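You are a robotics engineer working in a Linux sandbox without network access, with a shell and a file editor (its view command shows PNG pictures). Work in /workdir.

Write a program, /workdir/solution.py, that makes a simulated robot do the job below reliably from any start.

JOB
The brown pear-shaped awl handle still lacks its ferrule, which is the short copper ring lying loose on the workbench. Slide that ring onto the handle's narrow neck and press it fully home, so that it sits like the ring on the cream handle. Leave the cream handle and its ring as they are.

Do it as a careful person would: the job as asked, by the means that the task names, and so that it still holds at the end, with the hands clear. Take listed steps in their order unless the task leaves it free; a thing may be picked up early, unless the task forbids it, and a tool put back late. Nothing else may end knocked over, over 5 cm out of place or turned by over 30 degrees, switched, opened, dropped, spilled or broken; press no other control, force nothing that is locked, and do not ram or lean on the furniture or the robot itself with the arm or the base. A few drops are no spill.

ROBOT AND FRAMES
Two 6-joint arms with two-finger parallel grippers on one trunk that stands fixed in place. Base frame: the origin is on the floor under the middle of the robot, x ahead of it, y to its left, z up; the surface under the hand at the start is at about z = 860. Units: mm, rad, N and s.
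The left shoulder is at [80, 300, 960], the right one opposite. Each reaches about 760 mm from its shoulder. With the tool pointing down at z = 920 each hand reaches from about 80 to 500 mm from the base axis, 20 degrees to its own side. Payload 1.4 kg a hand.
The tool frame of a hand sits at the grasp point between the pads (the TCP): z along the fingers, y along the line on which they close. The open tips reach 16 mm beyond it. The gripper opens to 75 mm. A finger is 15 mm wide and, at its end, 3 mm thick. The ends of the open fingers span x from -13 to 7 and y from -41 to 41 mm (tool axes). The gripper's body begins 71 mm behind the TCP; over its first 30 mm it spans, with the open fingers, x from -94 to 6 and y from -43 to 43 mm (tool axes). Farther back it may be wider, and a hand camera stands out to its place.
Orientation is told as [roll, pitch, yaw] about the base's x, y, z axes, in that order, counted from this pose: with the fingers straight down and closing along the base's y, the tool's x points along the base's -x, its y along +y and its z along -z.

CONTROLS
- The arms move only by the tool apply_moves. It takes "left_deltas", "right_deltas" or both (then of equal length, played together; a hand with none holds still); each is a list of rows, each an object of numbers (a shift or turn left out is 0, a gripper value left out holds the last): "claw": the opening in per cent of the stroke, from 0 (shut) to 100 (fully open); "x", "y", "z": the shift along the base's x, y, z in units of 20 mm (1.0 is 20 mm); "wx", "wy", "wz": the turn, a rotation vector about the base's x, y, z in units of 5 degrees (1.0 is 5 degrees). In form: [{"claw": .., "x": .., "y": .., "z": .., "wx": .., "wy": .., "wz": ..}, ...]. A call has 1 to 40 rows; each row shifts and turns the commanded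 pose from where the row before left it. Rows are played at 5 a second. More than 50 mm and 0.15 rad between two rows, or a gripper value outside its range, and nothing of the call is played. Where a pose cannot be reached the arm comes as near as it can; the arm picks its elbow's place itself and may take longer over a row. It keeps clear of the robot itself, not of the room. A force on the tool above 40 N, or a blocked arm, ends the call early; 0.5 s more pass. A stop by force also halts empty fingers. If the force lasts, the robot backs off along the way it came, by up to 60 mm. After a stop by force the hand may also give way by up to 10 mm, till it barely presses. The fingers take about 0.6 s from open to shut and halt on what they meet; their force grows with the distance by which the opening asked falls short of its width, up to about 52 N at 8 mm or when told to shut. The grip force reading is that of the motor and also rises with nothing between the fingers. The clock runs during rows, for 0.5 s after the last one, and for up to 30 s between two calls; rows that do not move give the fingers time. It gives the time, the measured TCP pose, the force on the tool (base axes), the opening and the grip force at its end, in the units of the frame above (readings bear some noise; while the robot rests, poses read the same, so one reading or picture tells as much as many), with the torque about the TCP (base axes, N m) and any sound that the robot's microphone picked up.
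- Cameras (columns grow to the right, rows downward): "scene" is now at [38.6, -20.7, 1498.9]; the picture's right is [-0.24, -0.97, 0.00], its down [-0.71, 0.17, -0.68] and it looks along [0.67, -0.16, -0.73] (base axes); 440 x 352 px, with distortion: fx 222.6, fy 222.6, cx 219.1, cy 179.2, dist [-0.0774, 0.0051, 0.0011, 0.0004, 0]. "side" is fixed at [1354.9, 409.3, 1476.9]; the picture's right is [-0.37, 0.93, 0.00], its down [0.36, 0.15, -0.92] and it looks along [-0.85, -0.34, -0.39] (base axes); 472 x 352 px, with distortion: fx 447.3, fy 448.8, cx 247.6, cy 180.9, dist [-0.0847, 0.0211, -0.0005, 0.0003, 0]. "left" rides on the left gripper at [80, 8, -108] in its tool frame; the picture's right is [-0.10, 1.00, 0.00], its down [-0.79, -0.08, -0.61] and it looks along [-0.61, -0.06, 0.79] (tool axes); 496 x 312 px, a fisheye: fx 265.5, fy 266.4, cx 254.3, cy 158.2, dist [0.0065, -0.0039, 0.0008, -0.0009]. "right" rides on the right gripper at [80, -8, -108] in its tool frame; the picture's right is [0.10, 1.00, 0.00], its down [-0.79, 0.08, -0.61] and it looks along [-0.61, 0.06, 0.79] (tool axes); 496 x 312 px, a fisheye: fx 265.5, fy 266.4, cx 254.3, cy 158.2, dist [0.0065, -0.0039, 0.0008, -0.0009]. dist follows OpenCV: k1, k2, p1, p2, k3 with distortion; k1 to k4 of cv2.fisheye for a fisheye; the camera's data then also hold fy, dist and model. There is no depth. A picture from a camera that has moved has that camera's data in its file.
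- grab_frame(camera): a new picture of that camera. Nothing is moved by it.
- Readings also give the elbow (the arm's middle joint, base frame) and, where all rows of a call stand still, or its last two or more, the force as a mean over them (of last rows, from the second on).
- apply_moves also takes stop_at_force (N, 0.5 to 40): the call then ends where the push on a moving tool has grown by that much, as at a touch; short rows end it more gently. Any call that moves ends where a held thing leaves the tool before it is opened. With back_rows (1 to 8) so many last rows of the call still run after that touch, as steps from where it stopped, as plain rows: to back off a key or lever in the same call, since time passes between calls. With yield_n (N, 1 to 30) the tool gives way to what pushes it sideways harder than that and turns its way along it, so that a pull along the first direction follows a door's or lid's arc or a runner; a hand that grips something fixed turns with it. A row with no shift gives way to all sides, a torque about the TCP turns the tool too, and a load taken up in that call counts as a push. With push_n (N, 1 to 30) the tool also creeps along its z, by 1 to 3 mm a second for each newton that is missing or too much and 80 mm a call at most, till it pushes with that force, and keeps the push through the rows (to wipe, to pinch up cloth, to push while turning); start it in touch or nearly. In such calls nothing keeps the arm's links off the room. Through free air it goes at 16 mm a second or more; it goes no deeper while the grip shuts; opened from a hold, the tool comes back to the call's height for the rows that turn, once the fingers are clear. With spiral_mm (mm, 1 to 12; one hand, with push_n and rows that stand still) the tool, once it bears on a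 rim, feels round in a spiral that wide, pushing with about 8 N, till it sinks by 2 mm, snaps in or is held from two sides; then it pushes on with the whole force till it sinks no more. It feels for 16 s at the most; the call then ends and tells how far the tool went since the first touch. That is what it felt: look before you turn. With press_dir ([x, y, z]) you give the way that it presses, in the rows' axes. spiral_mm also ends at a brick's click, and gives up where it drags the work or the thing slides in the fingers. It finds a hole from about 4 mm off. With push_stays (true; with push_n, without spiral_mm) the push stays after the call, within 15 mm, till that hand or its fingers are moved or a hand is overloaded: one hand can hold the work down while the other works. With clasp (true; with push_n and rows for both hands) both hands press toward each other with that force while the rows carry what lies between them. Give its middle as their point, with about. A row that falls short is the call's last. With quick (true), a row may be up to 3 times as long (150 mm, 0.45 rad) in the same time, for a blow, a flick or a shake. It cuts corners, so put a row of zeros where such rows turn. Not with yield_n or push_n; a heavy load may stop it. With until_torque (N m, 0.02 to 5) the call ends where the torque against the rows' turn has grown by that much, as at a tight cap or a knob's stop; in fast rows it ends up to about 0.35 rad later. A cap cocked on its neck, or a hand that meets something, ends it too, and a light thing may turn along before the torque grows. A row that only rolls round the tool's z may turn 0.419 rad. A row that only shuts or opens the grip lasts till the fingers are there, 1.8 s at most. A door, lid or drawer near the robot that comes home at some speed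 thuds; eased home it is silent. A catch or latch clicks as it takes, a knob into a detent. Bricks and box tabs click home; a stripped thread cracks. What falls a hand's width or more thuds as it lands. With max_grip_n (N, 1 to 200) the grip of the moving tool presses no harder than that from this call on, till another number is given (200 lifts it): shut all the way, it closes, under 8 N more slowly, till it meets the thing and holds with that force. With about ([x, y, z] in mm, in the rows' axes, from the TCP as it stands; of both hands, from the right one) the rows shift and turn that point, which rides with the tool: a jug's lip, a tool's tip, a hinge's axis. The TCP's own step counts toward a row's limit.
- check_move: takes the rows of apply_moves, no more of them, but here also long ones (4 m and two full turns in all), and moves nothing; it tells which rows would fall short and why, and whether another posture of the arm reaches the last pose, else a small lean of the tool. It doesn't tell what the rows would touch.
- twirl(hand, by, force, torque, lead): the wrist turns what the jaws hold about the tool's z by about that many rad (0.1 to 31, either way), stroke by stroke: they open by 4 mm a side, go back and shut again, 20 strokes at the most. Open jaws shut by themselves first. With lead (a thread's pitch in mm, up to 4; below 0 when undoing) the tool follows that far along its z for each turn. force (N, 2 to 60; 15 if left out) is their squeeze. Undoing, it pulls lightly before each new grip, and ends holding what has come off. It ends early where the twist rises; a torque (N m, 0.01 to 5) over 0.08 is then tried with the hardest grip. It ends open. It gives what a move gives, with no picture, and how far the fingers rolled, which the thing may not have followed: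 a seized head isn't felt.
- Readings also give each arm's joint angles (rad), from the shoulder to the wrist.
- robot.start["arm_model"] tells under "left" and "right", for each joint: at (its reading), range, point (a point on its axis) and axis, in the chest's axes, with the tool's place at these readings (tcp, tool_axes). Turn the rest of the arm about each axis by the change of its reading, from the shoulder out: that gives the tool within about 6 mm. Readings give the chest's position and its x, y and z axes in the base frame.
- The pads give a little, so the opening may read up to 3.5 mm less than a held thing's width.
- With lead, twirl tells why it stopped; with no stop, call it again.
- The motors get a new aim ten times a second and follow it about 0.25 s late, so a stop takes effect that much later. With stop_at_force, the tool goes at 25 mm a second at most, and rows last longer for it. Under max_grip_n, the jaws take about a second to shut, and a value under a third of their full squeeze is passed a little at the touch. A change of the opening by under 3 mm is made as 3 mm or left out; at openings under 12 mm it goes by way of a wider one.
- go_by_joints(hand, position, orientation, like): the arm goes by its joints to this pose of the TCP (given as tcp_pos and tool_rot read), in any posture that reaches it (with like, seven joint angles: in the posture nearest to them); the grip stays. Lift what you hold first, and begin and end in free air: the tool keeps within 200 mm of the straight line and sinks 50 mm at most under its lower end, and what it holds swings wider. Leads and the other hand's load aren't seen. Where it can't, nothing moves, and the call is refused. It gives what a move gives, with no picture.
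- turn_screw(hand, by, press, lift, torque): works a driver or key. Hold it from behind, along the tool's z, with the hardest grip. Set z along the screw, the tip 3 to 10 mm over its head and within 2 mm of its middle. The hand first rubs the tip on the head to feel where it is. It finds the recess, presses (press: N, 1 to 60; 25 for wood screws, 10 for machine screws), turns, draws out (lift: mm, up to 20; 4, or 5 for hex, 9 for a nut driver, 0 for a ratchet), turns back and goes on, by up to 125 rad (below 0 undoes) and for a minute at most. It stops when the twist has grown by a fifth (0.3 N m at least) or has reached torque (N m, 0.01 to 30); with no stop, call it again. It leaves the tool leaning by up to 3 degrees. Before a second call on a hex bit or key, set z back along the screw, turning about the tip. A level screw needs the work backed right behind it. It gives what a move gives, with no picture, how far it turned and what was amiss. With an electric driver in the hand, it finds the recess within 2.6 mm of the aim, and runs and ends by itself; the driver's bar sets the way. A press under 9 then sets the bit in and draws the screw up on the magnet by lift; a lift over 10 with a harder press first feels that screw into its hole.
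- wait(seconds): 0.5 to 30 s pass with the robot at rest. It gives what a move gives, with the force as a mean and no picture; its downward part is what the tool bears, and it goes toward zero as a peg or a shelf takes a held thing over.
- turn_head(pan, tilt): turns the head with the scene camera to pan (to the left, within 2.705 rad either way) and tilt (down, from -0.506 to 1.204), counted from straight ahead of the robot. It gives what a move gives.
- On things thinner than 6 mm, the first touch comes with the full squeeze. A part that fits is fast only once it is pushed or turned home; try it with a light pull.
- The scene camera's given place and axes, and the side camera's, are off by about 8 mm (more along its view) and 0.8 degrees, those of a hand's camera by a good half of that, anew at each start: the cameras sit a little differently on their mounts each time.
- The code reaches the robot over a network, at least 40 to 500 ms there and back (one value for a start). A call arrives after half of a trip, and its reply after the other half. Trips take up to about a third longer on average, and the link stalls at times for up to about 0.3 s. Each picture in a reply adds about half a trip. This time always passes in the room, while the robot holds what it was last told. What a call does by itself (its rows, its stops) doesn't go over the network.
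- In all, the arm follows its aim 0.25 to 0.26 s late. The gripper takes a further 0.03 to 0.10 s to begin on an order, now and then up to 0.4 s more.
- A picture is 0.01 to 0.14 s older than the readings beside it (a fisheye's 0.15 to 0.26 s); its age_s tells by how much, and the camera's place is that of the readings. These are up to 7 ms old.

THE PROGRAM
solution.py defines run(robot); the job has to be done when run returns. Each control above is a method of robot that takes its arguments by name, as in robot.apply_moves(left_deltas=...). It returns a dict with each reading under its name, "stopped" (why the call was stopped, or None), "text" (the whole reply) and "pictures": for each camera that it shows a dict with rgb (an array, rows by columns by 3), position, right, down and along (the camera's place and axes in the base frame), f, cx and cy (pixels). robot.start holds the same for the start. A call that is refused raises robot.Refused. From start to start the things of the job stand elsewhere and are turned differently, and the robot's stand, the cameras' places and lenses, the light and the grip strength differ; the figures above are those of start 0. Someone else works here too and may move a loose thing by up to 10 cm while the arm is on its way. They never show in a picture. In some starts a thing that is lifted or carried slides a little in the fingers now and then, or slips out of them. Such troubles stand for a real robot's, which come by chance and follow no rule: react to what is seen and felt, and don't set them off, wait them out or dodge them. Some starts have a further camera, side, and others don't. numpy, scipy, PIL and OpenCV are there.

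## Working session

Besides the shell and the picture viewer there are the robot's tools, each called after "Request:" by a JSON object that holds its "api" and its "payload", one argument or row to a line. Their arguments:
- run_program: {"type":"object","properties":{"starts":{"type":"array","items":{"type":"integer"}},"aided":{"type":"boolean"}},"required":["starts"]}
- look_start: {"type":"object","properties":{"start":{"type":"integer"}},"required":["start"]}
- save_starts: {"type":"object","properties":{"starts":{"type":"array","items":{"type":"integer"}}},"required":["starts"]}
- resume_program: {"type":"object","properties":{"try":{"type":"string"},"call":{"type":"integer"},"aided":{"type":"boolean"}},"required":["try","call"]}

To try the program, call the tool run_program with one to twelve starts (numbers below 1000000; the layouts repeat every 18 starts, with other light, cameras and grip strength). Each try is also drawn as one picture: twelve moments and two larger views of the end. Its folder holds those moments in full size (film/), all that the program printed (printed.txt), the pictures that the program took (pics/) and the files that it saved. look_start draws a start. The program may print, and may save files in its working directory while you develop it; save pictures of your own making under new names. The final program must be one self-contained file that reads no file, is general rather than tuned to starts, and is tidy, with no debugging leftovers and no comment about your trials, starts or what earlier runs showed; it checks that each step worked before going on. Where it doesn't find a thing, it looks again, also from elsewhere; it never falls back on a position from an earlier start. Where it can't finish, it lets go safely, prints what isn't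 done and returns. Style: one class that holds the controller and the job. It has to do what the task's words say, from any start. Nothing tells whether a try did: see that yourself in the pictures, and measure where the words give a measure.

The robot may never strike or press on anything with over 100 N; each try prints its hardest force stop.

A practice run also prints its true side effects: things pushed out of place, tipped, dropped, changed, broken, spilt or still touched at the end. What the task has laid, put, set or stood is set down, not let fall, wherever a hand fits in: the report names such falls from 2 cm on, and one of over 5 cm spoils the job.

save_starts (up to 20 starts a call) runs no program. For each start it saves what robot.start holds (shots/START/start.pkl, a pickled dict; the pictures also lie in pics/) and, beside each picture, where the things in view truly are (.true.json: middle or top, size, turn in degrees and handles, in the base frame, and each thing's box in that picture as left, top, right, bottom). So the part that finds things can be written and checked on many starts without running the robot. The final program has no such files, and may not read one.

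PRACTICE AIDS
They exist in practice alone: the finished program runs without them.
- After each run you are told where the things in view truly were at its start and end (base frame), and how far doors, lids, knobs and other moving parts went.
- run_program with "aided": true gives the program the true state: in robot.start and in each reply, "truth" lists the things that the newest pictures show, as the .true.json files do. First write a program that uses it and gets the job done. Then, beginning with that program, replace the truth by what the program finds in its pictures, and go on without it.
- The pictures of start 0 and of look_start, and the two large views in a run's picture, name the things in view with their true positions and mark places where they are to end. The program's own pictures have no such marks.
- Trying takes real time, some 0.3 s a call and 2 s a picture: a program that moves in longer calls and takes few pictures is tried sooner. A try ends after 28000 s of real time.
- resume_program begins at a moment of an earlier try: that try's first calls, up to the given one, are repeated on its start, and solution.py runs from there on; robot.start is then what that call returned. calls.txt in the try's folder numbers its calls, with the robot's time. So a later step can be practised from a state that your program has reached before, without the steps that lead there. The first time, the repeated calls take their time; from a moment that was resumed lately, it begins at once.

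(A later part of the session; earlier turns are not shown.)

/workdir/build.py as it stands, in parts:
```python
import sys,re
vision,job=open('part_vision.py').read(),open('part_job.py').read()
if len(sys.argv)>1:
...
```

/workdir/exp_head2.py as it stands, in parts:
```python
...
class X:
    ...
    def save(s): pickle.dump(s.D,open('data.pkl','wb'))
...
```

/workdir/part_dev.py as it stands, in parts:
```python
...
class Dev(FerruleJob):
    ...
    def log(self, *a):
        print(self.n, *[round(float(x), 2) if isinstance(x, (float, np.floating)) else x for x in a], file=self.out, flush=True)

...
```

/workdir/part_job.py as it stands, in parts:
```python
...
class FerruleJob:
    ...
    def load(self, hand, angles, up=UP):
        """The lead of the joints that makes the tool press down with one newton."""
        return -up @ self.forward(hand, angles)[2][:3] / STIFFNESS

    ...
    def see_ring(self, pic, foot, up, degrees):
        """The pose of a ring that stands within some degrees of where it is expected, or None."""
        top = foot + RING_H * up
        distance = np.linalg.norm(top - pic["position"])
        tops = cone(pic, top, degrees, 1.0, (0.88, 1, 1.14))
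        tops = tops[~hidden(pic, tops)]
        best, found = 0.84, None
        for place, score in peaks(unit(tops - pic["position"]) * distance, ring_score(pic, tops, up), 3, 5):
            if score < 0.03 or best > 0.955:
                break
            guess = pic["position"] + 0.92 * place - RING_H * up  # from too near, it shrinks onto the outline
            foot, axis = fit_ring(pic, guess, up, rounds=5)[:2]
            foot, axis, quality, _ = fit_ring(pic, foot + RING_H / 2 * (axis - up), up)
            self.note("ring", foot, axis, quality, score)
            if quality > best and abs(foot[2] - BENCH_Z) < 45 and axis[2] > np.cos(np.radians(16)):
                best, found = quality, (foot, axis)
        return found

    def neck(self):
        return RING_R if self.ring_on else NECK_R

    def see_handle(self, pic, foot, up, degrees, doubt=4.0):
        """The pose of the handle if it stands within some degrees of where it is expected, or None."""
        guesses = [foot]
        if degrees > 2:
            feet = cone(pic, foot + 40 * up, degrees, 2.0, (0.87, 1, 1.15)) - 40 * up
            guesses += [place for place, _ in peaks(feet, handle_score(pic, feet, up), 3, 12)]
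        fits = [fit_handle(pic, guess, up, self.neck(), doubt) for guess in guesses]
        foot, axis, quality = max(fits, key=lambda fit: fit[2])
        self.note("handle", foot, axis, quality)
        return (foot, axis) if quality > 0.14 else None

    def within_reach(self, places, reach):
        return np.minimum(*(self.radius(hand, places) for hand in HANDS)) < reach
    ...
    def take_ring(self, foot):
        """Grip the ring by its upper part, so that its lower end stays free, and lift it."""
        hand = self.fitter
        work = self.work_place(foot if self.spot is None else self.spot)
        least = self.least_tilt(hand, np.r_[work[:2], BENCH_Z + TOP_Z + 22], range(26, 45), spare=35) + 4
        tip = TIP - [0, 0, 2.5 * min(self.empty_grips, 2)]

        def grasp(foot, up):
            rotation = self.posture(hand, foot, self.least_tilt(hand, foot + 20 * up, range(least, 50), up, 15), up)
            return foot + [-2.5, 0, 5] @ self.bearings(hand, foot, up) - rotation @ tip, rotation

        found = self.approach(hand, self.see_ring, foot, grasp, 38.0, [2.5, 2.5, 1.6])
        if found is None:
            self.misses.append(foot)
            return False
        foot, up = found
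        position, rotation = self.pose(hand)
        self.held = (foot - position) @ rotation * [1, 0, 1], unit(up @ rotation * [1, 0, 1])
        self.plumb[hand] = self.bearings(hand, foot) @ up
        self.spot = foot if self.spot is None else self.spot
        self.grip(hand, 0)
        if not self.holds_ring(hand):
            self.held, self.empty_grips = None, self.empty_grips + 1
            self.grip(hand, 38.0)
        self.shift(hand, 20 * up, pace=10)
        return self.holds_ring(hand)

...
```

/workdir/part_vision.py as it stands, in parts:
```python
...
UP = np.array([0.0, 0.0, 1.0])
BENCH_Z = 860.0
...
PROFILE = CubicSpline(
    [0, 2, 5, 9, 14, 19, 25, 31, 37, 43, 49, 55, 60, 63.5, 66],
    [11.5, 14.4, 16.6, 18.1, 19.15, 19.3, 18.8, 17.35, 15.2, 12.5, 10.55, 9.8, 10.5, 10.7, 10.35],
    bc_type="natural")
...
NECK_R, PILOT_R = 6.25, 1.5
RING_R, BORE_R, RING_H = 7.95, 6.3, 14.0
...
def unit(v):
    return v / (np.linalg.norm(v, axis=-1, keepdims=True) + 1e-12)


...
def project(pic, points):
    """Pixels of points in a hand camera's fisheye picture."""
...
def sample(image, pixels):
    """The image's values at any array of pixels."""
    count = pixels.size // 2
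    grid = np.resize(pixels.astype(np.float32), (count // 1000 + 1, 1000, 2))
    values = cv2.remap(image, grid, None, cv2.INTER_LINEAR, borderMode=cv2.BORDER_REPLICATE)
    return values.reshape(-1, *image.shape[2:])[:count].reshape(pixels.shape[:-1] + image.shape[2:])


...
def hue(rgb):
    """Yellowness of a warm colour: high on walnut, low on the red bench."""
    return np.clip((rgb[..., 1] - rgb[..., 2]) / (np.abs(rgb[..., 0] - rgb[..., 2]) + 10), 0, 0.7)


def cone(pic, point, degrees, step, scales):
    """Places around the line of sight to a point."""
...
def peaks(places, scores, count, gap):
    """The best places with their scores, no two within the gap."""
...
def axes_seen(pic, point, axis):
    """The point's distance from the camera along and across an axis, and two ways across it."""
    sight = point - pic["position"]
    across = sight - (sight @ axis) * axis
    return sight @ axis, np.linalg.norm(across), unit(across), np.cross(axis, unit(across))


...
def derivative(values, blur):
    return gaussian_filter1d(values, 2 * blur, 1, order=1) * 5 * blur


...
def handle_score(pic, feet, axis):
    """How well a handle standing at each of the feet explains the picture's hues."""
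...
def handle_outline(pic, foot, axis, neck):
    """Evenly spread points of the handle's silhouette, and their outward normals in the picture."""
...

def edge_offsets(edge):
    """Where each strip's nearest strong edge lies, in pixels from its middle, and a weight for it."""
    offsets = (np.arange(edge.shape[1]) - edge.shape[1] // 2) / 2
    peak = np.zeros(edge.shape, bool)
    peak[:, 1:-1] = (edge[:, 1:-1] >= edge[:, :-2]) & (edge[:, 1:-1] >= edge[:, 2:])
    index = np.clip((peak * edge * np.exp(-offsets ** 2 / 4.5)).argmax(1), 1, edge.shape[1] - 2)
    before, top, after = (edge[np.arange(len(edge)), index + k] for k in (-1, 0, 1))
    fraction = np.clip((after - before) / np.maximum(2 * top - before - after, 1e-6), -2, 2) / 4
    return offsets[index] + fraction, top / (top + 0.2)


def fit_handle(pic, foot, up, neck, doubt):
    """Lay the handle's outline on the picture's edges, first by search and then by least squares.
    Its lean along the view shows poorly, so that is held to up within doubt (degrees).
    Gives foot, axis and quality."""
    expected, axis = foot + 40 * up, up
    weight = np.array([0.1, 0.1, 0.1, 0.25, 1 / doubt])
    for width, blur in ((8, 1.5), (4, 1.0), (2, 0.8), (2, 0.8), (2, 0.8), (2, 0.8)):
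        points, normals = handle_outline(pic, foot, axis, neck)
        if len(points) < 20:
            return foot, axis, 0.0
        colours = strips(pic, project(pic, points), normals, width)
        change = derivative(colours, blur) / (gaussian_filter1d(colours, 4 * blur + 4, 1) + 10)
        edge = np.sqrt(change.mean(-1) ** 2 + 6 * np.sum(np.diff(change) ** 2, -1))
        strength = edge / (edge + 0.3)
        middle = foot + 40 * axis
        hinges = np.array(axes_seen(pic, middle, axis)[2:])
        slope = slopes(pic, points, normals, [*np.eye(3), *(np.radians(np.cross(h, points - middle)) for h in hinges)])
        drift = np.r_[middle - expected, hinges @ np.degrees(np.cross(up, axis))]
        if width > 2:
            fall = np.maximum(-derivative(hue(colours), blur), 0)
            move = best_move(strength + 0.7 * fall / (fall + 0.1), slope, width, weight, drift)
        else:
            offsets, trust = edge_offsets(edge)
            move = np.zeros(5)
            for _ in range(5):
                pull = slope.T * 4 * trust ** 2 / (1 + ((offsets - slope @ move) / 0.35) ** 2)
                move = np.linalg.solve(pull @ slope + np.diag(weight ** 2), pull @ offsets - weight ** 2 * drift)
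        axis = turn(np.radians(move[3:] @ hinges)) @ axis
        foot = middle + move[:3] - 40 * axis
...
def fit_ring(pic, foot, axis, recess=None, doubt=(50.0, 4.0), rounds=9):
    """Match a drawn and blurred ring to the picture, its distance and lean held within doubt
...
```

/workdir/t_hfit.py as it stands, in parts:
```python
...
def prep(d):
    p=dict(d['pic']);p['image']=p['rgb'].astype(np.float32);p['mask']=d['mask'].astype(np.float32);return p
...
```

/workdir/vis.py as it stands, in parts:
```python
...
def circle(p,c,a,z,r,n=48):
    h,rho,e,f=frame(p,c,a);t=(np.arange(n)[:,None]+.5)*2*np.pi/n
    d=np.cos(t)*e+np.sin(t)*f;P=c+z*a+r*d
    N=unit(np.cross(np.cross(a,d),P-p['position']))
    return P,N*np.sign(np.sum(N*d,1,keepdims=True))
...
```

View /workdir/pics/a.png

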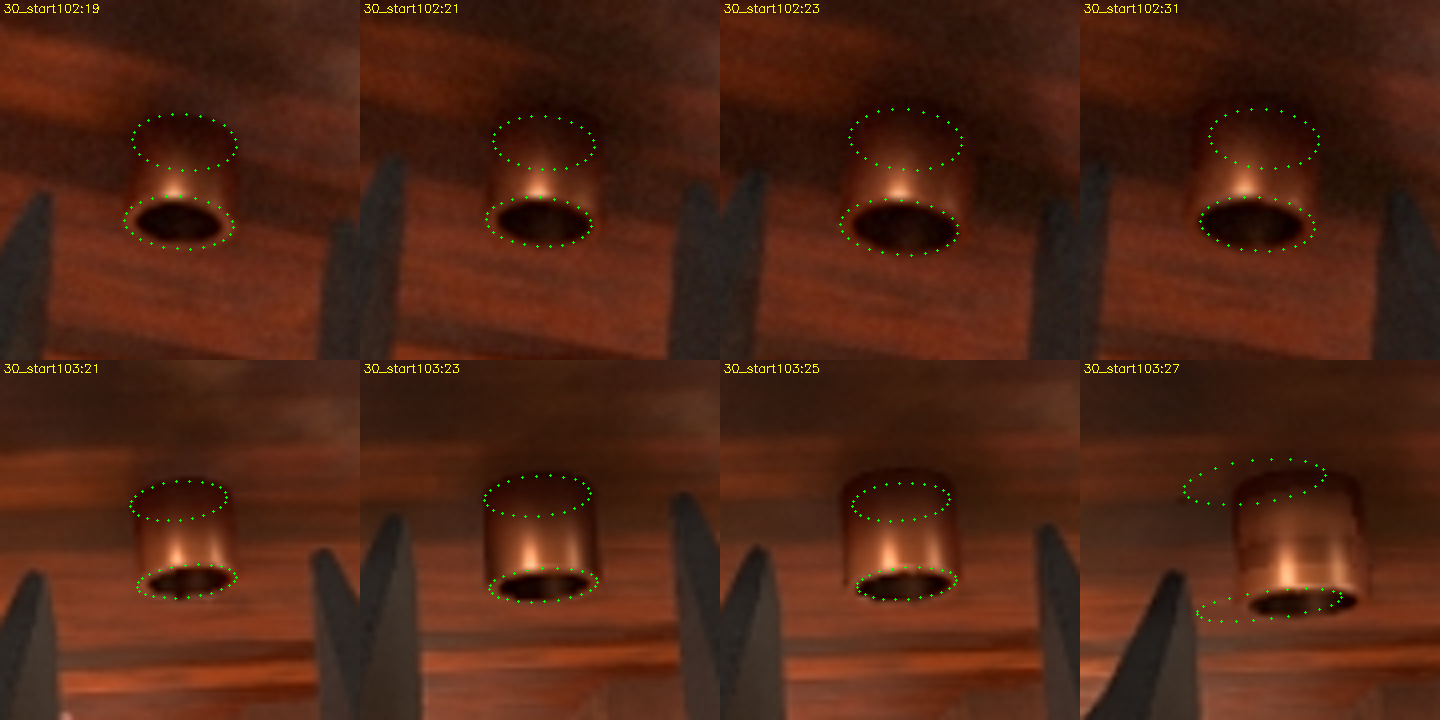

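View /workdir/pics/b.png

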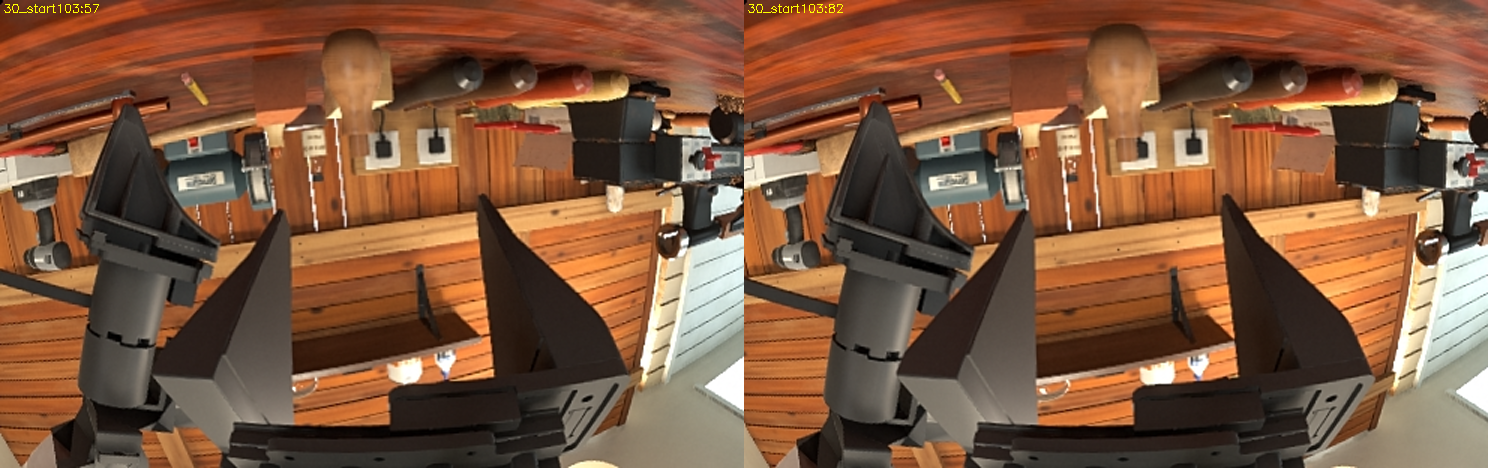

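```bash
cd /workdir && cat > t_innov.py <<'EOF'
from t_hfit import *
for f in sorted(glob.glob('runs/02[6-9]_*/data.pkl')+glob.glob('runs/03*/data.pkl')):
    D=pickle.load(open(f,'rb')); prev=None; out=[]
    for d in D:
        fits=[x for x in d.get('fits',[]) if x[0]=='ring' and x[3]>.84]
        if not d['tag'].startswith('take_ring') or not fits:
            if prev is not None: out.append('|')
            prev=None; continue
        ft=max(fits,key=lambda x:x[3]); P=d['pic']['position']
        if prev is not None:
            s=unit(ft[1]-P); out.append('%.0f:%+.1f'%(np.linalg.norm(d['pose'][0]-prev[1]),(ft[1]-prev[0])@s))
        else: out.append('el%.0f'%np.degrees(np.arcsin(-unit(ft[1]-P)[2])))
        prev=ft[1],d['pose'][0]
    h=[d['held'] for d in D if d['held'] is not None]
    print(f[5:17],*out[:26])
EOF
python3 t_innov.py
```

```text
026_start19/ el45 77:-6.4 22:-2.2 15:-0.6 |
026_start21/ el30 108:-13.3 33:+2.7 | el36 83:-1.2 28:-1.3 15:+1.0 |
027_start36/ el45 86:-3.7 32:-1.1 17:-0.5 3:-2.2 3:+0.7 5:+1.6 |
027_start38/ el41 73:-3.9 23:+1.5 15:-0.3 |
027_start40/ el42 80:-2.3 26:-0.7 12:+1.5 |
027_start41/ el36 71:-8.2 25:+0.2 12:-4.2 5:+3.5 4:+0.4 |
027_start42/ el45 75:-9.1 21:-0.4 12:+0.5 6:-0.6 1:-1.8 3:+0.3 |
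027_start44/ el44 75:-2.9 28:-1.4 15:-0.9 |
027_start45/ el45 64:-36.4 | el44 | el45 70:-32.8 36:-4.1 28:-18.7 48:-2.3 | el42 105:-3.2 35:+0.2 20:+0.1 |
027_start47/ el42 69:-4.8 23:+1.4 14:-1.1 6:+0.9 2:-0.6 5:+1.5 5:-0.6 |
027_start48/ el43 86:-0.7 30:-0.8 14:+2.0 2:-1.0 |
027_start49/ el36 82:-1.3 27:+1.5 19:+0.7 |
027_start52/ el36 74:-3.2 28:-1.2 13:-0.9 |
027_start53/ el41 74:+0.3 29:-1.7 15:-0.4 |
028_start41/ el38 75:-7.9 27:+0.6 15:-1.5 |
028_start42/ el44 75:-8.3 21:+0.7 11:-0.3 |
028_start44/ el44 73:-4.5 24:-0.2 16:+1.4 | el46 93:-1.2 33:+0.2 18:-0.2 |
028_start45/ el42 77:+0.3 26:+0.1 13:-0.2 4:-7.9 11:+1.5 7:+2.0 | el38 77:-0.8 28:-0.1 14:+1.8 3:-0.7 2:-0.8 |
028_start49/ el36 79:-4.2 29:+3.0 21:-3.4 5:+2.6 4:+0.3 |
029_start19/ el46 83:-8.1 28:-1.5 11:-2.0 |
029_start42/ el44 75:-7.3 23:-1.3 9:+1.1 |
029_start43/ el37 83:-1.2 27:+1.1 15:-3.2 3:+1.7 |
029_start44/ el45 75:-1.0 27:-1.5 15:-1.0 |
029_start46/ el44 77:-1.2 26:-1.4 15:-1.2 4:+0.0 |
029_start50/ el44 72:-8.9 20:-2.4 11:-0.8 |
029_start51/ el46 77:-6.5 24:-1.8 14:-0.9 |
030_start100 el45 75:-1.9 31:-2.4 14:+0.8 |
030_start101 el42 69:-4.5 20:+0.1 12:-0.2 |
030_start102 el44 84:-4.0 28:-0.9 14:+18.7 13:-4.5 1:-0.4 2:+1.6 1:+1.8 1:+1.3 1:-3.2 0:+3.2 0:-3.1 1:-0.6 0:+4.7 | el44 85:-4.9 30:+0.8 16:+19.5 34:-21.1 23:+3.2 31:-0.9 17:+6.3 7:+5.8 1:+2.1 1:-3.6
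030_start103 el33 78:-4.7 27:+2.9 18:+1.0 7:+18.5 17:+10.8 | el44 77:-4.8 24:-1.4 16:-0.8 |
030_start104 el44 79:-4.9 31:-2.8 12:+0.7 7:-0.0 2:-0.2 |
030_start105 el46 83:-8.2 24:-1.0 12:-1.2 6:+0.0 4:+1.1 1:+0.3 |
030_start106 el38 73:-2.7 25:-1.4 14:+0.5 |
030_start107 el39 61:-1.2 21:+0.2 11:-0.5 1:-3.8 3:+1.2 1:+2.3 6:-0.9 6:+0.6 8:+0.9 8:-0.6 4:-0.6 |
030_start108 el45 87:-1.7 29:-0.7 15:-1.7 2:-0.4 |
030_start109 el45 80:-8.6 29:-2.0 11:-1.2 |
030_start110 el42 76:-1.8 26:+0.6 15:-0.4 2:-0.4 |
030_start111 el34 79:-3.3 25:-2.3 11:-1.6 2:+1.3 |
```

```bash
cd /workdir && cat > t_guess.py <<'EOF'
from t_hfit import *
import time
def contrast_score(pic, feet, axis):
    logs = np.log(cv2.GaussianBlur(pic["image"], (0, 0), 1) + 10)
    colours = np.dstack([logs.mean(-1) / 2.5, np.diff(logs)]).astype(np.float32)
    def at(points): return sample(colours, project(pic, points))
    sight = unit(feet + 40 * axis - pic["position"])
    side = unit(np.cross(sight, axis)); below = np.cross(sight, side)
    heights = np.linspace(8, 63, 9)[:, None]
    middles, radii = feet[:, None] + heights * axis, PROFILE(heights)
    inside = at(middles)
    n=lambda v:np.linalg.norm(v,axis=-1)
    steps=[]
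    for s in (side[:, None], -side[:, None]):
        a=at(middles + s * (radii - G)); steps.append(n(a - at(middles + s * (radii + G))) - W*n(a-inside))
    for angle in (-0.7, 0, 0.7):
        way, belly = np.cos(angle) * below + np.sin(angle) * side, feet + 17 * axis
        steps.append(n(at(belly + 14 * way) - at(belly + 24 * way))[:, None])
    steps = np.clip(np.hstack(steps), -0.05, 0.15)
    return steps.mean(1) - 0.35 * steps.std(1) - 0.5*n(inside.std(1))
rng=np.random.default_rng(0); cases=[]
for f in sorted(glob.glob('runs/02[6-9]_*/data.pkl')+glob.glob('runs/03*/data.pkl')):
    D=pickle.load(open(f,'rb')); c=0
    for d in D:
        if d['tag'].startswith(('take_handle','carry_handle')) and d['width']>70 and d.get('fits') and d['fits'][0][0]=='handle' and np.linalg.norm(d['T']['handle']-d['pic']['position'])>225 and d['T']['htilt']<5:
            c+=1
            if c<=(14 if '103' in f else 2): cases.append((f[5:17],d))
print(len(cases))
res={}
for name,d in cases:
    p=prep(d); foot=d['T']['handle']-40*UP+rng.normal(size=3)*[8,8,6]
    neck=RING_R if abs(d['T']['ring'][2]-933)<3 else NECK_R
    feet=cone(p,foot+40*UP,10,2.0,(0.87,1,1.15))-40*UP
    row=[]
    for k,(G,W) in enumerate(((0,0),(2.5,0.5),(2.5,1),(3.5,.5))):
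        sc=handle_score(p,feet,UP) if k==0 else contrast_score(p,feet,UP)
        row.append([round(fit_handle(p,g,UP,neck,4.)[2],2) for g,_ in peaks(feet,sc,3,12)])
        res.setdefault(k,[]).append(max(row[-1]))
    if min(map(max,row))<.17: print(name,d['n'],*[np.array(r)*100 for r in row])
for k in res: print(k,np.mean(np.array(res[k])>.16),np.mean(res[k]),np.mean(np.maximum(res[k],res[0])>.16))
EOF
time timeout 560 python3 t_guess.py
```

```text
86
027_start44/ 45 [10.  8.  8.] [20. 20.  8.] [20. 20.  8.] [20. 20. 15.]
028_start44/ 43 [ 8. 10.  6.] [ 8. 19.  6.] [20.  9.  6.] [ 8. 19.  6.]
028_start45/ 55 [11. 11. 11.] [32. 33. 33.] [32. 21. 33.] [32. 33. 33.]
029_start44/ 31 [9. 7. 9.] [20. 20. 14.] [20.  2. 20.] [20. 20. 15.]
030_start103 57 [ 9. 10.  6.] [ 9. 16.  6.] [16.  6.  9.] [15.  8.  7.]
030_start103 68 [10.  8.  9.] [11.  6.  8.] [ 6. 11. 12.] [6. 9. 8.]
030_start103 76 [ 6. 12.  9.] [10.  8.  8.] [10.  8.  9.] [11.  8.  9.]
030_start103 82 [11. 13. 13.] [10. 11. 10.] [10. 10. 11.] [10. 13. 13.]
030_start103 93 [9. 6. 9.] [9. 6. 5.] [9. 6. 9.] [9. 6. 5.]
030_start103 101 [9. 4. 4.] [10. 11.  7.] [9. 9. 9.] [10.  8. 11.]
030_start103 118 [9. 7. 8.] [ 7. 10.  6.] [ 7. 10. 10.] [ 7. 10.  6.]
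030_start103 129 [ 9.  8. 10.] [11.  9.  7.] [11.  9. 10.] [9. 9. 7.]
030_start103 137 [ 9. 12.  8.] [ 9. 11.  7.] [11. 11.  8.] [ 9. 11. 10.]
030_start103 148 [8. 6. 7.] [8. 6. 8.] [8. 6. 8.] [8. 8. 8.]
030_start103 159 [10.  4. 10.] [11.  8.  7.] [11.  8.  7.] [11.  8.  8.]
030_start103 170 [ 9. 10. 11.] [10. 10.  9.] [ 9. 10. 10.] [ 8. 10. 10.]
030_start103 187 [12. 11. 11.] [10. 12.  8.] [10. 12.  8.] [12. 12. 10.]
030_start103 198 [ 8.  8. 11.] [11. 11. 12.] [11.  6. 11.] [12. 11. 12.]
0 0.7906976744186046 0.24779069767441858 0.7906976744186046
1 0.8372093023255814 0.2544186046511628 0.8372093023255814
2 0.8372093023255814 0.2544186046511628 0.8372093023255814
3 0.8372093023255814 0.25430232558139537 0.8372093023255814
real	0m45.567s
user	1m25.864s
sys	0m0.395s
```

```bash
cd /workdir && cat > t_g2.py <<'EOF'
from t_hfit import *
from PIL import Image
D=pickle.load(open('runs/030_start103/data.pkl','rb'));tiles=[]
for d in D:
    if d['n'] in (57,68,76,82) or d['tag'].startswith('take_handle') and d['fits'][0][3]>.14 and len(tiles)<8:
        p=prep(d);foot=d['T']['handle']-40*UP
        gs=cone(p,foot+40*UP,6,7.,(0.92,1.05))-40*UP
        fits=sorted((fit_handle(p,g,UP,NECK_R,4.) for g in gs),key=lambda f:-f[2])
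        print(d['n'],len(gs),[round(f[2],2) for f in fits[:8]],fits[0][0]-foot,np.degrees(fits[0][1][:2]),np.linalg.norm(foot-p['position']))
        a,b,q=fits[0];c=np.round(project(p,a+40*b)).astype(int);h=60;z=3
        big=cv2.copyMakeBorder(p['rgb'],200,200,200,200,0);t=cv2.resize(big[200+c[1]-h:200+c[1]+h,200+c[0]-h:200+c[0]+h],None,fx=z,fy=z,interpolation=cv2.INTER_CUBIC)
        for q in project(p,handle_outline(p,a,b,NECK_R)[0]): cv2.circle(t,tuple(np.round((q-c+h+.5)*z-.5).astype(int)),1,(0,255,0),-1)
        tiles.append(t)
while len(tiles)<8: tiles.append(0*tiles[0])
Image.fromarray(np.vstack([np.hstack(tiles[:4]),np.hstack(tiles[4:8])])).save('pics/a.png')
EOF
time python3 t_g2.py
```

```text
57 128 [np.float64(0.18), np.float64(0.18), np.float64(0.18), np.float64(0.18), np.float64(0.18), np.float64(0.13), np.float64(0.12), np.float64(0.12)] [ 1.7 -3.4 10.5] [-0.4 -1.2] 263.7325993968662
68 128 [np.float64(0.2), np.float64(0.2), np.float64(0.12), np.float64(0.11), np.float64(0.11), np.float64(0.11), np.float64(0.11), np.float64(0.11)] [ 0.5 -3.3 10.1] [ 0.3 -0.9] 251.61714310937458
76 128 [np.float64(0.17), np.float64(0.17), np.float64(0.11), np.float64(0.11), np.float64(0.11), np.float64(0.11), np.float64(0.11), np.float64(0.1)] [ 1.3 -3.8 11.1] [ 0.5 -1. ] 261.3169212767057
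82 128 [np.float64(0.17), np.float64(0.16), np.float64(0.13), np.float64(0.13), np.float64(0.13), np.float64(0.11), np.float64(0.11), np.float64(0.11)] [ 0.6 -3.4 10.1] [-0.4 -0.5] 245.5631240874836
198 128 [np.float64(0.18), np.float64(0.12), np.float64(0.12), np.float64(0.12), np.float64(0.12), np.float64(0.12), np.float64(0.12), np.float64(0.12)] [ 1.  -3.2  9.9] [-0.1 -0.8] 248.73196405734896
439 128 [np.float64(0.18), np.float64(0.18), np.float64(0.12), np.float64(0.12), np.float64(0.12), np.float64(0.12), np.float64(0.12), np.float64(0.11)] [ 1.6 -4.2 11.2] [ 0.4 -1.1] 260.13849322796
441 72 [np.float64(0.17), np.float64(0.16), np.float64(0.14), np.float64(0.14), np.float64(0.14), np.float64(0.13), np.float64(0.12), np.float64(0.11)] [ 0.6 -4.   8.2] [-1.4 -0.1] 178.16020958137614
443 50 [np.float64(0.18), np.float64(0.18), np.float64(0.18), np.float64(0.18), np.float64(0.18), np.float64(0.18), np.float64(0.18), np.float64(0.18)] [-5.1  0.7  8.2] [ 2.  -3.1] 151.24011077602967
real	0m38.556s
user	1m6.170s
sys	0m2.834s
```

View /workdir/pics/a.png

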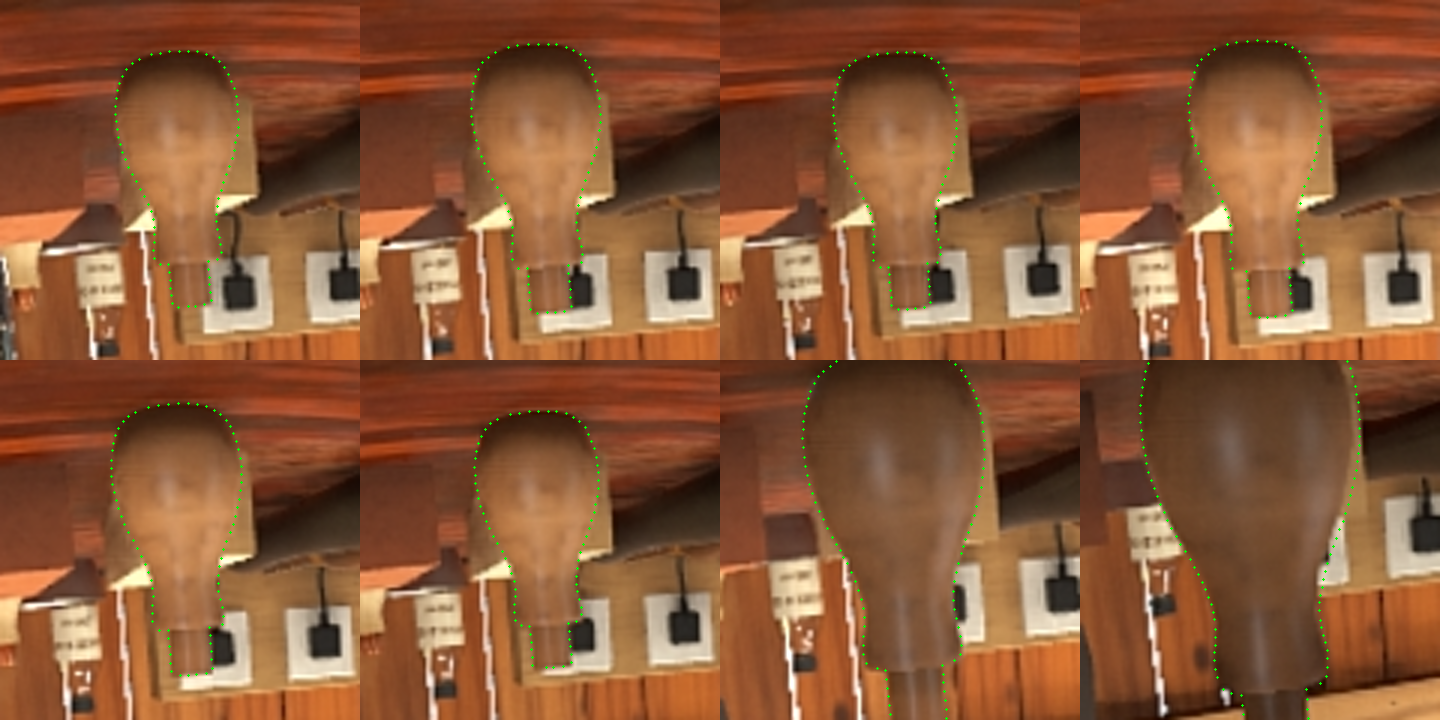

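```bash
cd /workdir && python3 - <<'EOF'
s=open('t_guess.py').read()
i=s.index('def contrast_score'); j=s.index('rng=')
s=s[:i]+'''def outline_score(pic, feet, axis, neck):
    middle = feet.mean(0)
    points, normals = handle_outline(pic, middle, axis, neck)
    logs = np.log(cv2.GaussianBlur(pic["image"], (0, 0), G) + 10)
    down, right = np.gradient(np.dstack([logs.mean(-1), 2.5 * np.diff(logs)]) * 5 * G, axis=(0, 1))
    tensor = np.stack([right * right, 2 * right * down, down * down], -1).sum(2).astype(np.float32)
    at = sample(tensor, project(pic, points + (feet - middle)[:, None]))
    x, y = normals.T
    edge = np.sqrt(np.maximum(np.sum(at * np.stack([x * x, x * y, y * y], -1), -1), 0))
    other = np.sqrt(np.maximum(at[..., 0] + at[..., 2] - edge ** 2, 0))
    return np.mean(edge / (edge + W * other + 0.3), 1)
'''+s[j:]
s=s.replace('((0,0),(2.5,0.5),(2.5,1),(3.5,.5))','((0,0),(1.,0),(1.,2),(1.5,2),(1.,5))').replace('contrast_score(p,feet,UP)','outline_score(p,feet,UP,neck)')
s=s.replace("        sc=","        feet=cone(p,foot+40*UP,10,2.0,(0.87,1,1.15) if k==0 else (.93,1,1.07))-40*UP\n        sc=")
open('t_guess.py','w').write(s)
EOF
time timeout 560 python3 t_guess.py
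```

```text
86
027_start44/ 45 [10.  8.  8.] [20. 11.  9.] [20. 20. 11.] [20. 20. 11.] [20. 20. 11.]
028_start44/ 43 [ 8. 10.  6.] [19. 11. 10.] [19. 20. 10.] [20. 19. 11.] [19. 20. 20.]
028_start45/ 55 [11. 11. 11.] [32. 33. 33.] [32. 33. 33.] [32. 33. 33.] [32. 33. 33.]
029_start44/ 31 [9. 7. 9.] [10. 20. 10.] [20. 20. 12.] [20. 20. 12.] [20. 20. 12.]
030_start103 57 [ 9. 10.  6.] [ 7. 11.  8.] [ 7.  7. 11.] [ 7.  7. 11.] [ 7.  7. 11.]
030_start103 68 [10.  8.  9.] [ 9.  9. 11.] [9. 9. 7.] [9. 9. 7.] [9. 7. 8.]
030_start103 76 [ 6. 12.  9.] [8. 7. 9.] [8. 7. 8.] [7. 8. 7.] [7. 8. 8.]
030_start103 82 [11. 13. 13.] [10. 12. 13.] [13. 10. 12.] [ 9. 18. 10.] [ 9. 18. 10.]
030_start103 93 [9. 6. 9.] [9. 9. 9.] [9. 9. 5.] [10.  5.  9.] [10.  5.  9.]
030_start103 101 [9. 4. 4.] [10. 13. 13.] [10.  6. 13.] [13. 10.  6.] [10.  8. 15.]
030_start103 118 [9. 7. 8.] [ 9. 11. 12.] [ 9. 10. 11.] [ 9. 10. 11.] [ 9. 10. 11.]
030_start103 129 [ 9.  8. 10.] [ 9.  9. 10.] [ 9. 10.  9.] [ 9.  7. 10.] [9. 7. 9.]
030_start103 137 [ 9. 12.  8.] [ 9. 12.  9.] [ 9. 11.  9.] [11.  9.  9.] [ 9. 11.  9.]
030_start103 148 [8. 6. 7.] [8. 8. 5.] [ 6. 11.  8.] [ 6. 11. 17.] [ 6. 11. 17.]
030_start103 159 [10.  4. 10.] [ 7. 17. 10.] [7. 9. 5.] [7. 8. 9.] [ 7.  7. 10.]
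030_start103 170 [ 9. 10. 11.] [10.  8. 10.] [10.  9.  9.] [10.  9. 10.] [10.  9.  9.]
030_start103 187 [12. 11. 11.] [10. 12. 11.] [10. 11. 12.] [11. 10. 12.] [10. 11. 12.]
030_start103 198 [ 8.  8. 11.] [11. 11. 11.] [10. 11. 11.] [10. 11. 11.] [10. 11. 11.]
0 0.7906976744186046 0.24779069767441858 0.7906976744186046
1 0.8488372093023255 0.2551162790697674 0.8488372093023255
2 0.8372093023255814 0.2541860465116279 0.8372093023255814
3 0.8604651162790697 0.2555813953488372 0.8604651162790697
4 0.8604651162790697 0.2558139534883721 0.8604651162790697
real	1m9.775s
user	2m9.651s
sys	0m0.569s
```

```bash
cd /workdir && python3 - <<'EOF'
s=open('t_guess.py').read()
i=s.index('    at = sample(tensor'); j=s.index('rng=')
s=s[:i]+'''    pixels = project(pic, points + (feet - middle)[:, None])
    x, y = normals.T
    def strength(offset):
        edge = np.sqrt(np.abs(np.sum(sample(tensor, pixels + offset * normals) * np.stack([x * x, x * y, y * y], -1), -1)))
        return np.mean(edge / (edge + C), 1)
    return strength(0) - W[0]*strength(-W[2]) - W[1]*strength(W[2])
'''+s[j:]
s=s.replace('for k,(G,W) in enumerate(((0,0),(1.,0),(1.,2),(1.5,2),(1.,5)))','for k,(G,W,C) in enumerate(((0,0,0),(1.,(1,0,4),.3),(1.,(.5,.5,3),.3),(1.,(1,0,4),.15),(1.,(1,.3,3.5),.2)))')
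s=s.replace("        row.append([round(","        if k: t0=time.time();outline_score(p,feet,UP,neck);res.setdefault(9,[]).append(time.time()-t0)\n        row.append([round(")
s=s.replace("np.mean(np.maximum(res[k],res[0])>.16))","k<9 and np.mean(np.maximum(res[k],res[0])>.16))")
open('t_guess.py','w').write(s)
EOF
time timeout 560 python3 t_guess.py
```

```text
86
027_start44/ 45 [10.  8.  8.] [20. 20. 10.] [20. 20. 20.] [20. 20. 10.] [20. 20. 20.]
028_start44/ 43 [ 8. 10.  6.] [20. 19. 20.] [19. 20. 20.] [20. 19.  8.] [20. 19. 20.]
028_start45/ 55 [11. 11. 11.] [32. 33. 33.] [32. 33. 33.] [32. 33. 33.] [32. 33. 33.]
028_start49/ 34 [25. 26. 27.] [27.  8. 11.] [27. 26. 26.] [27.  8. 11.] [8. 6. 8.]
029_start44/ 31 [9. 7. 9.] [20. 20.  9.] [20. 20. 20.] [20. 20.  9.] [20. 20.  6.]
030_start103 57 [ 9. 10.  6.] [ 7.  7. 10.] [7. 9. 8.] [ 7.  7. 10.] [7. 7. 5.]
030_start103 68 [10.  8.  9.] [ 9. 13.  9.] [9. 7. 9.] [ 9. 13.  9.] [ 9.  7. 13.]
030_start103 76 [ 6. 12.  9.] [ 7.  8. 13.] [8. 7. 5.] [ 7.  8. 13.] [ 8. 13.  8.]
030_start103 82 [11. 13. 13.] [12. 10. 13.] [10.  8. 13.] [12. 10.  9.] [12. 10.  7.]
030_start103 93 [9. 6. 9.] [9. 9. 6.] [9. 7. 9.] [9. 7. 8.] [7. 7. 5.]
030_start103 101 [9. 4. 4.] [10.  6.  6.] [10.  6.  6.] [ 6. 10.  6.] [ 6. 10.  8.]
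030_start103 118 [9. 7. 8.] [ 9. 12.  7.] [ 9. 11.  7.] [ 9. 12.  6.] [9. 6. 2.]
030_start103 129 [ 9.  8. 10.] [10.  9.  8.] [ 9.  8. 10.] [ 7.  9. 10.] [ 9. 10.  5.]
030_start103 137 [ 9. 12.  8.] [ 9. 11. 13.] [11. 11. 13.] [13.  9. 11.] [13.  4. 11.]
030_start103 148 [8. 6. 7.] [ 8. 17.  9.] [ 8.  8. 10.] [ 7. 17.  8.] [ 8.  9. 17.]
030_start103 159 [10.  4. 10.] [9. 8. 6.] [9. 8. 7.] [ 9.  8. 12.] [9. 8. 6.]
030_start103 170 [ 9. 10. 11.] [10.  9.  8.] [10.  8.  6.] [10.  8.  6.] [8. 7. 6.]
030_start103 187 [12. 11. 11.] [10. 11. 13.] [10. 13. 12.] [11. 10.  9.] [ 8. 10.  8.]
030_start103 198 [ 8.  8. 11.] [11.  8. 10.] [10.  9.  5.] [ 8. 11. 10.] [11.  8. 10.]
0 0.7906976744186046 0.24779069767441858 0.7906976744186046
9 0.0 0.0730068163816319 False
1 0.8488372093023255 0.2558139534883721 0.8488372093023255
2 0.8372093023255814 0.25372093023255815 0.8372093023255814
3 0.8488372093023255 0.2556976744186047 0.8488372093023255
4 0.8372093023255814 0.25162790697674414 0.8488372093023255
real	1m45.163s
user	2m53.600s
sys	0m0.976s
```

```bash
cd /workdir && cat > t_g3.py <<'EOF'
exec(open('t_guess.py').read().split('rng=')[0])
D=pickle.load(open('runs/030_start103/data.pkl','rb'))
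G,W,C=1.,(1,0,4),.3
rng=np.random.default_rng(0)
for d in D:
    if d['n'] in (57,68,76,82,93):
        p=prep(d);true=d['T']['handle']-40*UP+[1,-3.5,10.5]
        feet=cone(p,true+40*UP+rng.normal(size=3),10,2.0,(.93,1,1.07))-40*UP
        sc=outline_score(p,feet,UP,NECK_R)
        near=np.linalg.norm(feet-true,axis=1)<3
        print(d['n'],'score at truth',round(sc[near].max(),3),'peaks',[(np.round(a-true).tolist(),round(float(s),3)) for a,s in peaks(feet,sc,4,12)])
        print('   fits from near truth',[round(float(fit_handle(p,true+rng.normal(size=3)*s,UP,NECK_R,4.)[2]),2) for s in (0,1,1,1,2,2,2,3,3,3)])
EOF
python3 t_g3.py
```

```text
57 score at truth 0.187 peaks [([-1.0, -1.0, -0.0], 0.187), ([14.0, -11.0, 0.0], 0.182), ([-6.0, -49.0, 43.0], 0.159), ([-13.0, 12.0, 7.0], 0.146)]
   fits from near truth [0.07, 0.05, 0.12, 0.18, 0.06, 0.07, 0.06, 0.18, 0.07, 0.18]
68 score at truth 0.207 peaks [([-0.0, -1.0, -1.0], 0.207), ([15.0, -10.0, 0.0], 0.186), ([22.0, 32.0, 21.0], 0.155), ([38.0, 26.0, 22.0], 0.154)]
   fits from near truth [0.09, 0.09, 0.09, 0.09, 0.09, 0.09, 0.09, 0.09, 0.09, 0.09]
76 score at truth 0.181 peaks [([23.0, 34.0, 22.0], 0.192), ([-0.0, -1.0, -0.0], 0.181), ([15.0, -11.0, 1.0], 0.155), ([6.0, 41.0, 18.0], 0.152)]
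   fits from near truth [0.08, 0.06, 0.09, 0.1, 0.09, 0.09, 0.06, 0.09, 0.09, 0.09]
82 score at truth 0.187 peaks [([-2.0, 0.0, -0.0], 0.187), ([12.0, -9.0, 0.0], 0.174), ([35.0, 25.0, 22.0], 0.142), ([21.0, 36.0, 6.0], 0.141)]
   fits from near truth [0.1, 0.1, 0.1, 0.1, 0.1, 0.11, 0.1, 0.1, 0.11, 0.11]
93 score at truth 0.162 peaks [([13.0, -10.0, 3.0], 0.174), ([-1.0, -1.0, 2.0], 0.162), ([37.0, 26.0, 25.0], 0.152), ([-13.0, 9.0, 19.0], 0.146)]
   fits from near truth [0.09, 0.09, 0.09, 0.08, 0.09, 0.09, 0.08, 0.08, 0.09, 0.09]
```

```bash
cd /workdir && python3 - <<'EOF'
s=open('part_vision.py').read()
def rep(a,b):
    global s
    assert s.count(a)==1,(a,s.count(a))
    s=s.replace(a,b)
rep('''def edge_offsets(''','''def outline_score(pic, feet, axis, neck):
    """How much more edge there is on the outline than just within it, for a handle at each of the feet."""
    middle = feet.mean(0)
    points, normals = handle_outline(pic, middle, axis, neck)
    if len(points) < 20:
        return np.full(len(feet), -np.inf)
    logs = np.log(cv2.GaussianBlur(pic["image"], (0, 0), 1) + 10)
    down, right = np.gradient(np.dstack([5 * logs.mean(-1), 12 * np.diff(logs)]), axis=(0, 1))
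    tensor = np.stack([right * right, 2 * right * down, down * down], -1).sum(2).astype(np.float32)
    pixels, (x, y) = project(pic, points + (feet - middle)[:, None]), normals.T
    on, within = (np.sqrt(np.abs(np.sum(sample(tensor, at) * np.stack([x * x, x * y, y * y], 1), -1)))
                  for at in (pixels, pixels - 4 * normals))
    return np.mean(on / (on + 0.3) - within / (within + 0.3), 1)


def edge_offsets(''')
rep('''def fit_handle(pic, foot, up, neck, doubt):
    """Lay the handle's outline on the picture's edges, first by search and then by least squares.
    Its lean along the view shows poorly, so that is held to up within doubt (degrees).
    Gives foot, axis and quality."""''','''def fit_handle(pic, foot, up, neck, doubt, rough=True):
    """Lay the handle's outline on the picture's edges, first by search, a wide one for a rough
    guess, and then by least squares. Its lean along the view shows poorly, so that is held to up
    within doubt (degrees). Gives foot, axis and quality."""''')
rep('''    for width, blur in ((8, 1.5), (4, 1.0), (2, 0.8), (2, 0.8), (2, 0.8), (2, 0.8)):''','''    for width, blur in ([(8, 1.5), (4, 1.0)] if rough else [(2.5, 0.8)]) + 4 * [(2, 0.8)]:''')
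rep('''            fall = np.maximum(-derivative(hue(colours), blur), 0)
''','''            fall = rough * np.maximum(-derivative(hue(colours), blur), 0)
''')
open('part_vision.py','w').write(s)

s=open('part_job.py').read()
rep('''        fits = [fit_handle(pic, guess, up, self.neck(), doubt) for guess in guesses]
''','''        fits = [fit_handle(pic, guess, up, self.neck(), doubt) for guess in guesses]
        if max(fit[2] for fit in fits) < 0.22:  # before wood of its own colour only its edges show
            feet = cone(pic, foot + 40 * up, max(degrees, 1.5), 1 + degrees / 10, (0.94, 1, 1.06)) - 40 * up
            fits += [fit_handle(pic, guess, up, self.neck(), doubt, rough=False)
                     for guess, _ in peaks(feet, outline_score(pic, feet, up, self.neck()), 4, 8)]
''')
rep('''            if quality > best and abs(foot[2] - BENCH_Z) < 45 and axis[2] > np.cos(np.radians(16)):
                best, found = quality, (foot, axis)
        return found
''','''            if quality > best and abs(foot[2] - BENCH_Z) < 45 and axis[2] > np.cos(np.radians(16)):
                best, found = quality, (foot, axis)
        if found is not None:
            sight = found[0] + RING_H * found[1] - pic["position"]
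            change = np.linalg.norm(sight) - distance
            if abs(change) > degrees ** 2 / 2:  # a faint rim makes the ring look small, a glare large
                foot = pic["position"] + unit(sight) * (distance + min(change / 2, 0)) - RING_H * up
                found = fit_ring(pic, foot, up, doubt=(0.05, 1.0))[:2]
                self.note("gated", change, found[0])
        return found
''')
rep('2.5 * min(self.empty_grips, 2)]','2.5 * min(self.empty_grips // 2, 2)]')
open('part_job.py','w').write(s)
EOF
cat > t_see.py <<'EOF'
import pickle,glob,time,sys
exec(open('part_vision.py').read()+open('part_job.py').read())
from t_hfit import prep
np.set_printoptions(suppress=True,precision=1,linewidth=200)
class J(FerruleJob):
    def __init__(s): s.ring_on=False; s.notes=[]
    def note(s,*a): s.notes.append(a)
j=J();rng=np.random.default_rng(0)
if __name__=='__main__':
  ok=[];t0=time.time()
  for f in sorted(glob.glob('runs/02[6-9]_*/data.pkl')+glob.glob('runs/03*/data.pkl')):
    D=pickle.load(open(f,'rb')); c=0
    for d in D:
        if d['tag'].startswith(('take_handle','carry_handle')) and d['width']>70 and d.get('fits') and d['fits'][0][0]=='handle' and np.linalg.norm(d['T']['handle']-d['pic']['position'])>225 and d['T']['htilt']<5:
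            c+=1
            if c>(14 if '103' in f else 2): continue
            j.ring_on=abs(d['T']['ring'][2]-933)<3;p=prep(d);true=d['T']['handle']-40*UP
            r=j.see_handle(p,true+rng.normal(size=3)*[8,8,6],UP,10.);q=j.notes[-1][3];ok.append(r is not None)
            if q<.2: print(f[5:17],d['n'],round(q,2),j.notes[-1][1]-true)
            # false positive test: look where there is no handle
            side=axes_seen(p,true,UP)[3]
            r=j.see_handle(p,true+side*rng.choice([-90,90]),UP,10.)
            if r is not None and np.linalg.norm(r[0]-true)>25: print('   FALSE',f[5:17],d['n'],round(j.notes[-1][3],2),r[0]-true)
  print(np.mean(ok),(time.time()-t0)/len(ok)/2)
  for run,ns in (('030_start102',(21,23,59,67)),('030_start103',(25,27)),('028_start45',range(18,28))):
    D=pickle.load(open(f'runs/{run}/data.pkl','rb'));prev=None
    for d in D:
        ft=[x for x in d.get('fits',[]) if x[0]=='ring']
        if not ft: continue
        if d['n'] in ns and prev is not None:
            r=j.see_ring(prep(d),prev[0],prev[1],3.); print(run,d['n'],'was',ft[0][1],'now',r and r[0],r and np.degrees(r[1][:2])); prev=r or prev
        else: prev=ft[0][1:3]
EOF
time timeout 560 python3 t_see.py
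```

```text
   FALSE 026_start19/ 26 0.15 [  12.9 -104.4    9.8]
027_start44/ 45 0.2 [-1.2 -1.8 -2.8]
027_start44/ 105 0.2 [-3.2  0.4 -0.9]
   FALSE 027_start49/ 44 0.14 [  67.2 -100.3  -43. ]
   FALSE 027_start52/ 40 0.15 [  10.2 -158.9   36. ]
   FALSE 027_start53/ 56 0.15 [  11.5 -125.    54. ]
028_start44/ 43 0.19 [ 1.9 -3.6 -1.9]
   FALSE 028_start44/ 43 0.14 [-16.1 -62.9  43.5]
028_start44/ 252 0.2 [-2.4  0.7 -0.6]
   FALSE 029_start51/ 24 0.15 [ -24.8 -118.3   -4.1]
   FALSE 030_start100 24 0.15 [91.4 39.8  9.3]
   FALSE 030_start102 246 0.14 [ 93.3  54.3 -60.8]
030_start103 57 0.18 [ 1.6 -3.3 10.7]
030_start103 68 0.2 [ 0.4 -3.2 10.1]
030_start103 76 0.17 [ 1.2 -3.8 11.1]
030_start103 82 0.17 [ 0.6 -3.3 10.1]
030_start103 93 0.16 [ 2.4 -4.  13. ]
030_start103 101 0.16 [ 0.8 -3.1 10.3]
030_start103 118 0.17 [ 0.7 -3.4 10.3]
030_start103 129 0.17 [ 0.6 -2.7 10.2]
030_start103 137 0.16 [ 0.7 -3.5 10.2]
030_start103 148 0.16 [ 2.1 -4.8 12.4]
030_start103 159 0.17 [ 0.4 -3.3 10. ]
030_start103 170 0.17 [ 1.2 -3.4 10.2]
030_start103 187 0.17 [ 1.4 -3.2 10.9]
030_start103 198 0.18 [ 0.9 -3.1  9.9]
1.0 0.27475274718085
030_start102 21 was [ 499.4 -195.9  850.7] now [ 482.7 -198.9  859.1] [ 1.5 -2.4]
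030_start102 23 was [ 495.2 -196.9  852.3] now [ 482.8 -199.7  858.9] [ 1.4 -0.9]
030_start102 59 was [ 500.6 -195.2  849.6] now [ 483.7 -199.6  858.6] [ 2.6 -0.4]
030_start102 67 was [ 489.5 -197.6  856.3] now [ 484.  -199.   858.8] [ 0.4 -0.2]
030_start103 25 was [573.  -75.8 859.4] now [558.7 -65.  864.4] [-1.   1.5]
030_start103 27 was [542.  -57.  868.6] now [559.3 -64.4 864.7] [-2.1 -0.1]
028_start45 19 was [588.8 -25.4 853.3] now [588.6 -25.4 853.3] [3.3 1.3]
028_start45 21 was [581.9 -28.1 856.3] now [584.8 -26.9 855. ] [4.5 0.1]
028_start45 23 was [584.5 -30.  855.6] now [586.7 -30.1 854.8] [3.1 2. ]
028_start45 25 was [586.2 -29.5 854.6] now [586.6 -30.3 854.7] [3.9 2.2]
real	0m53.234s
user	1m28.360s
sys	0m1.300s
```

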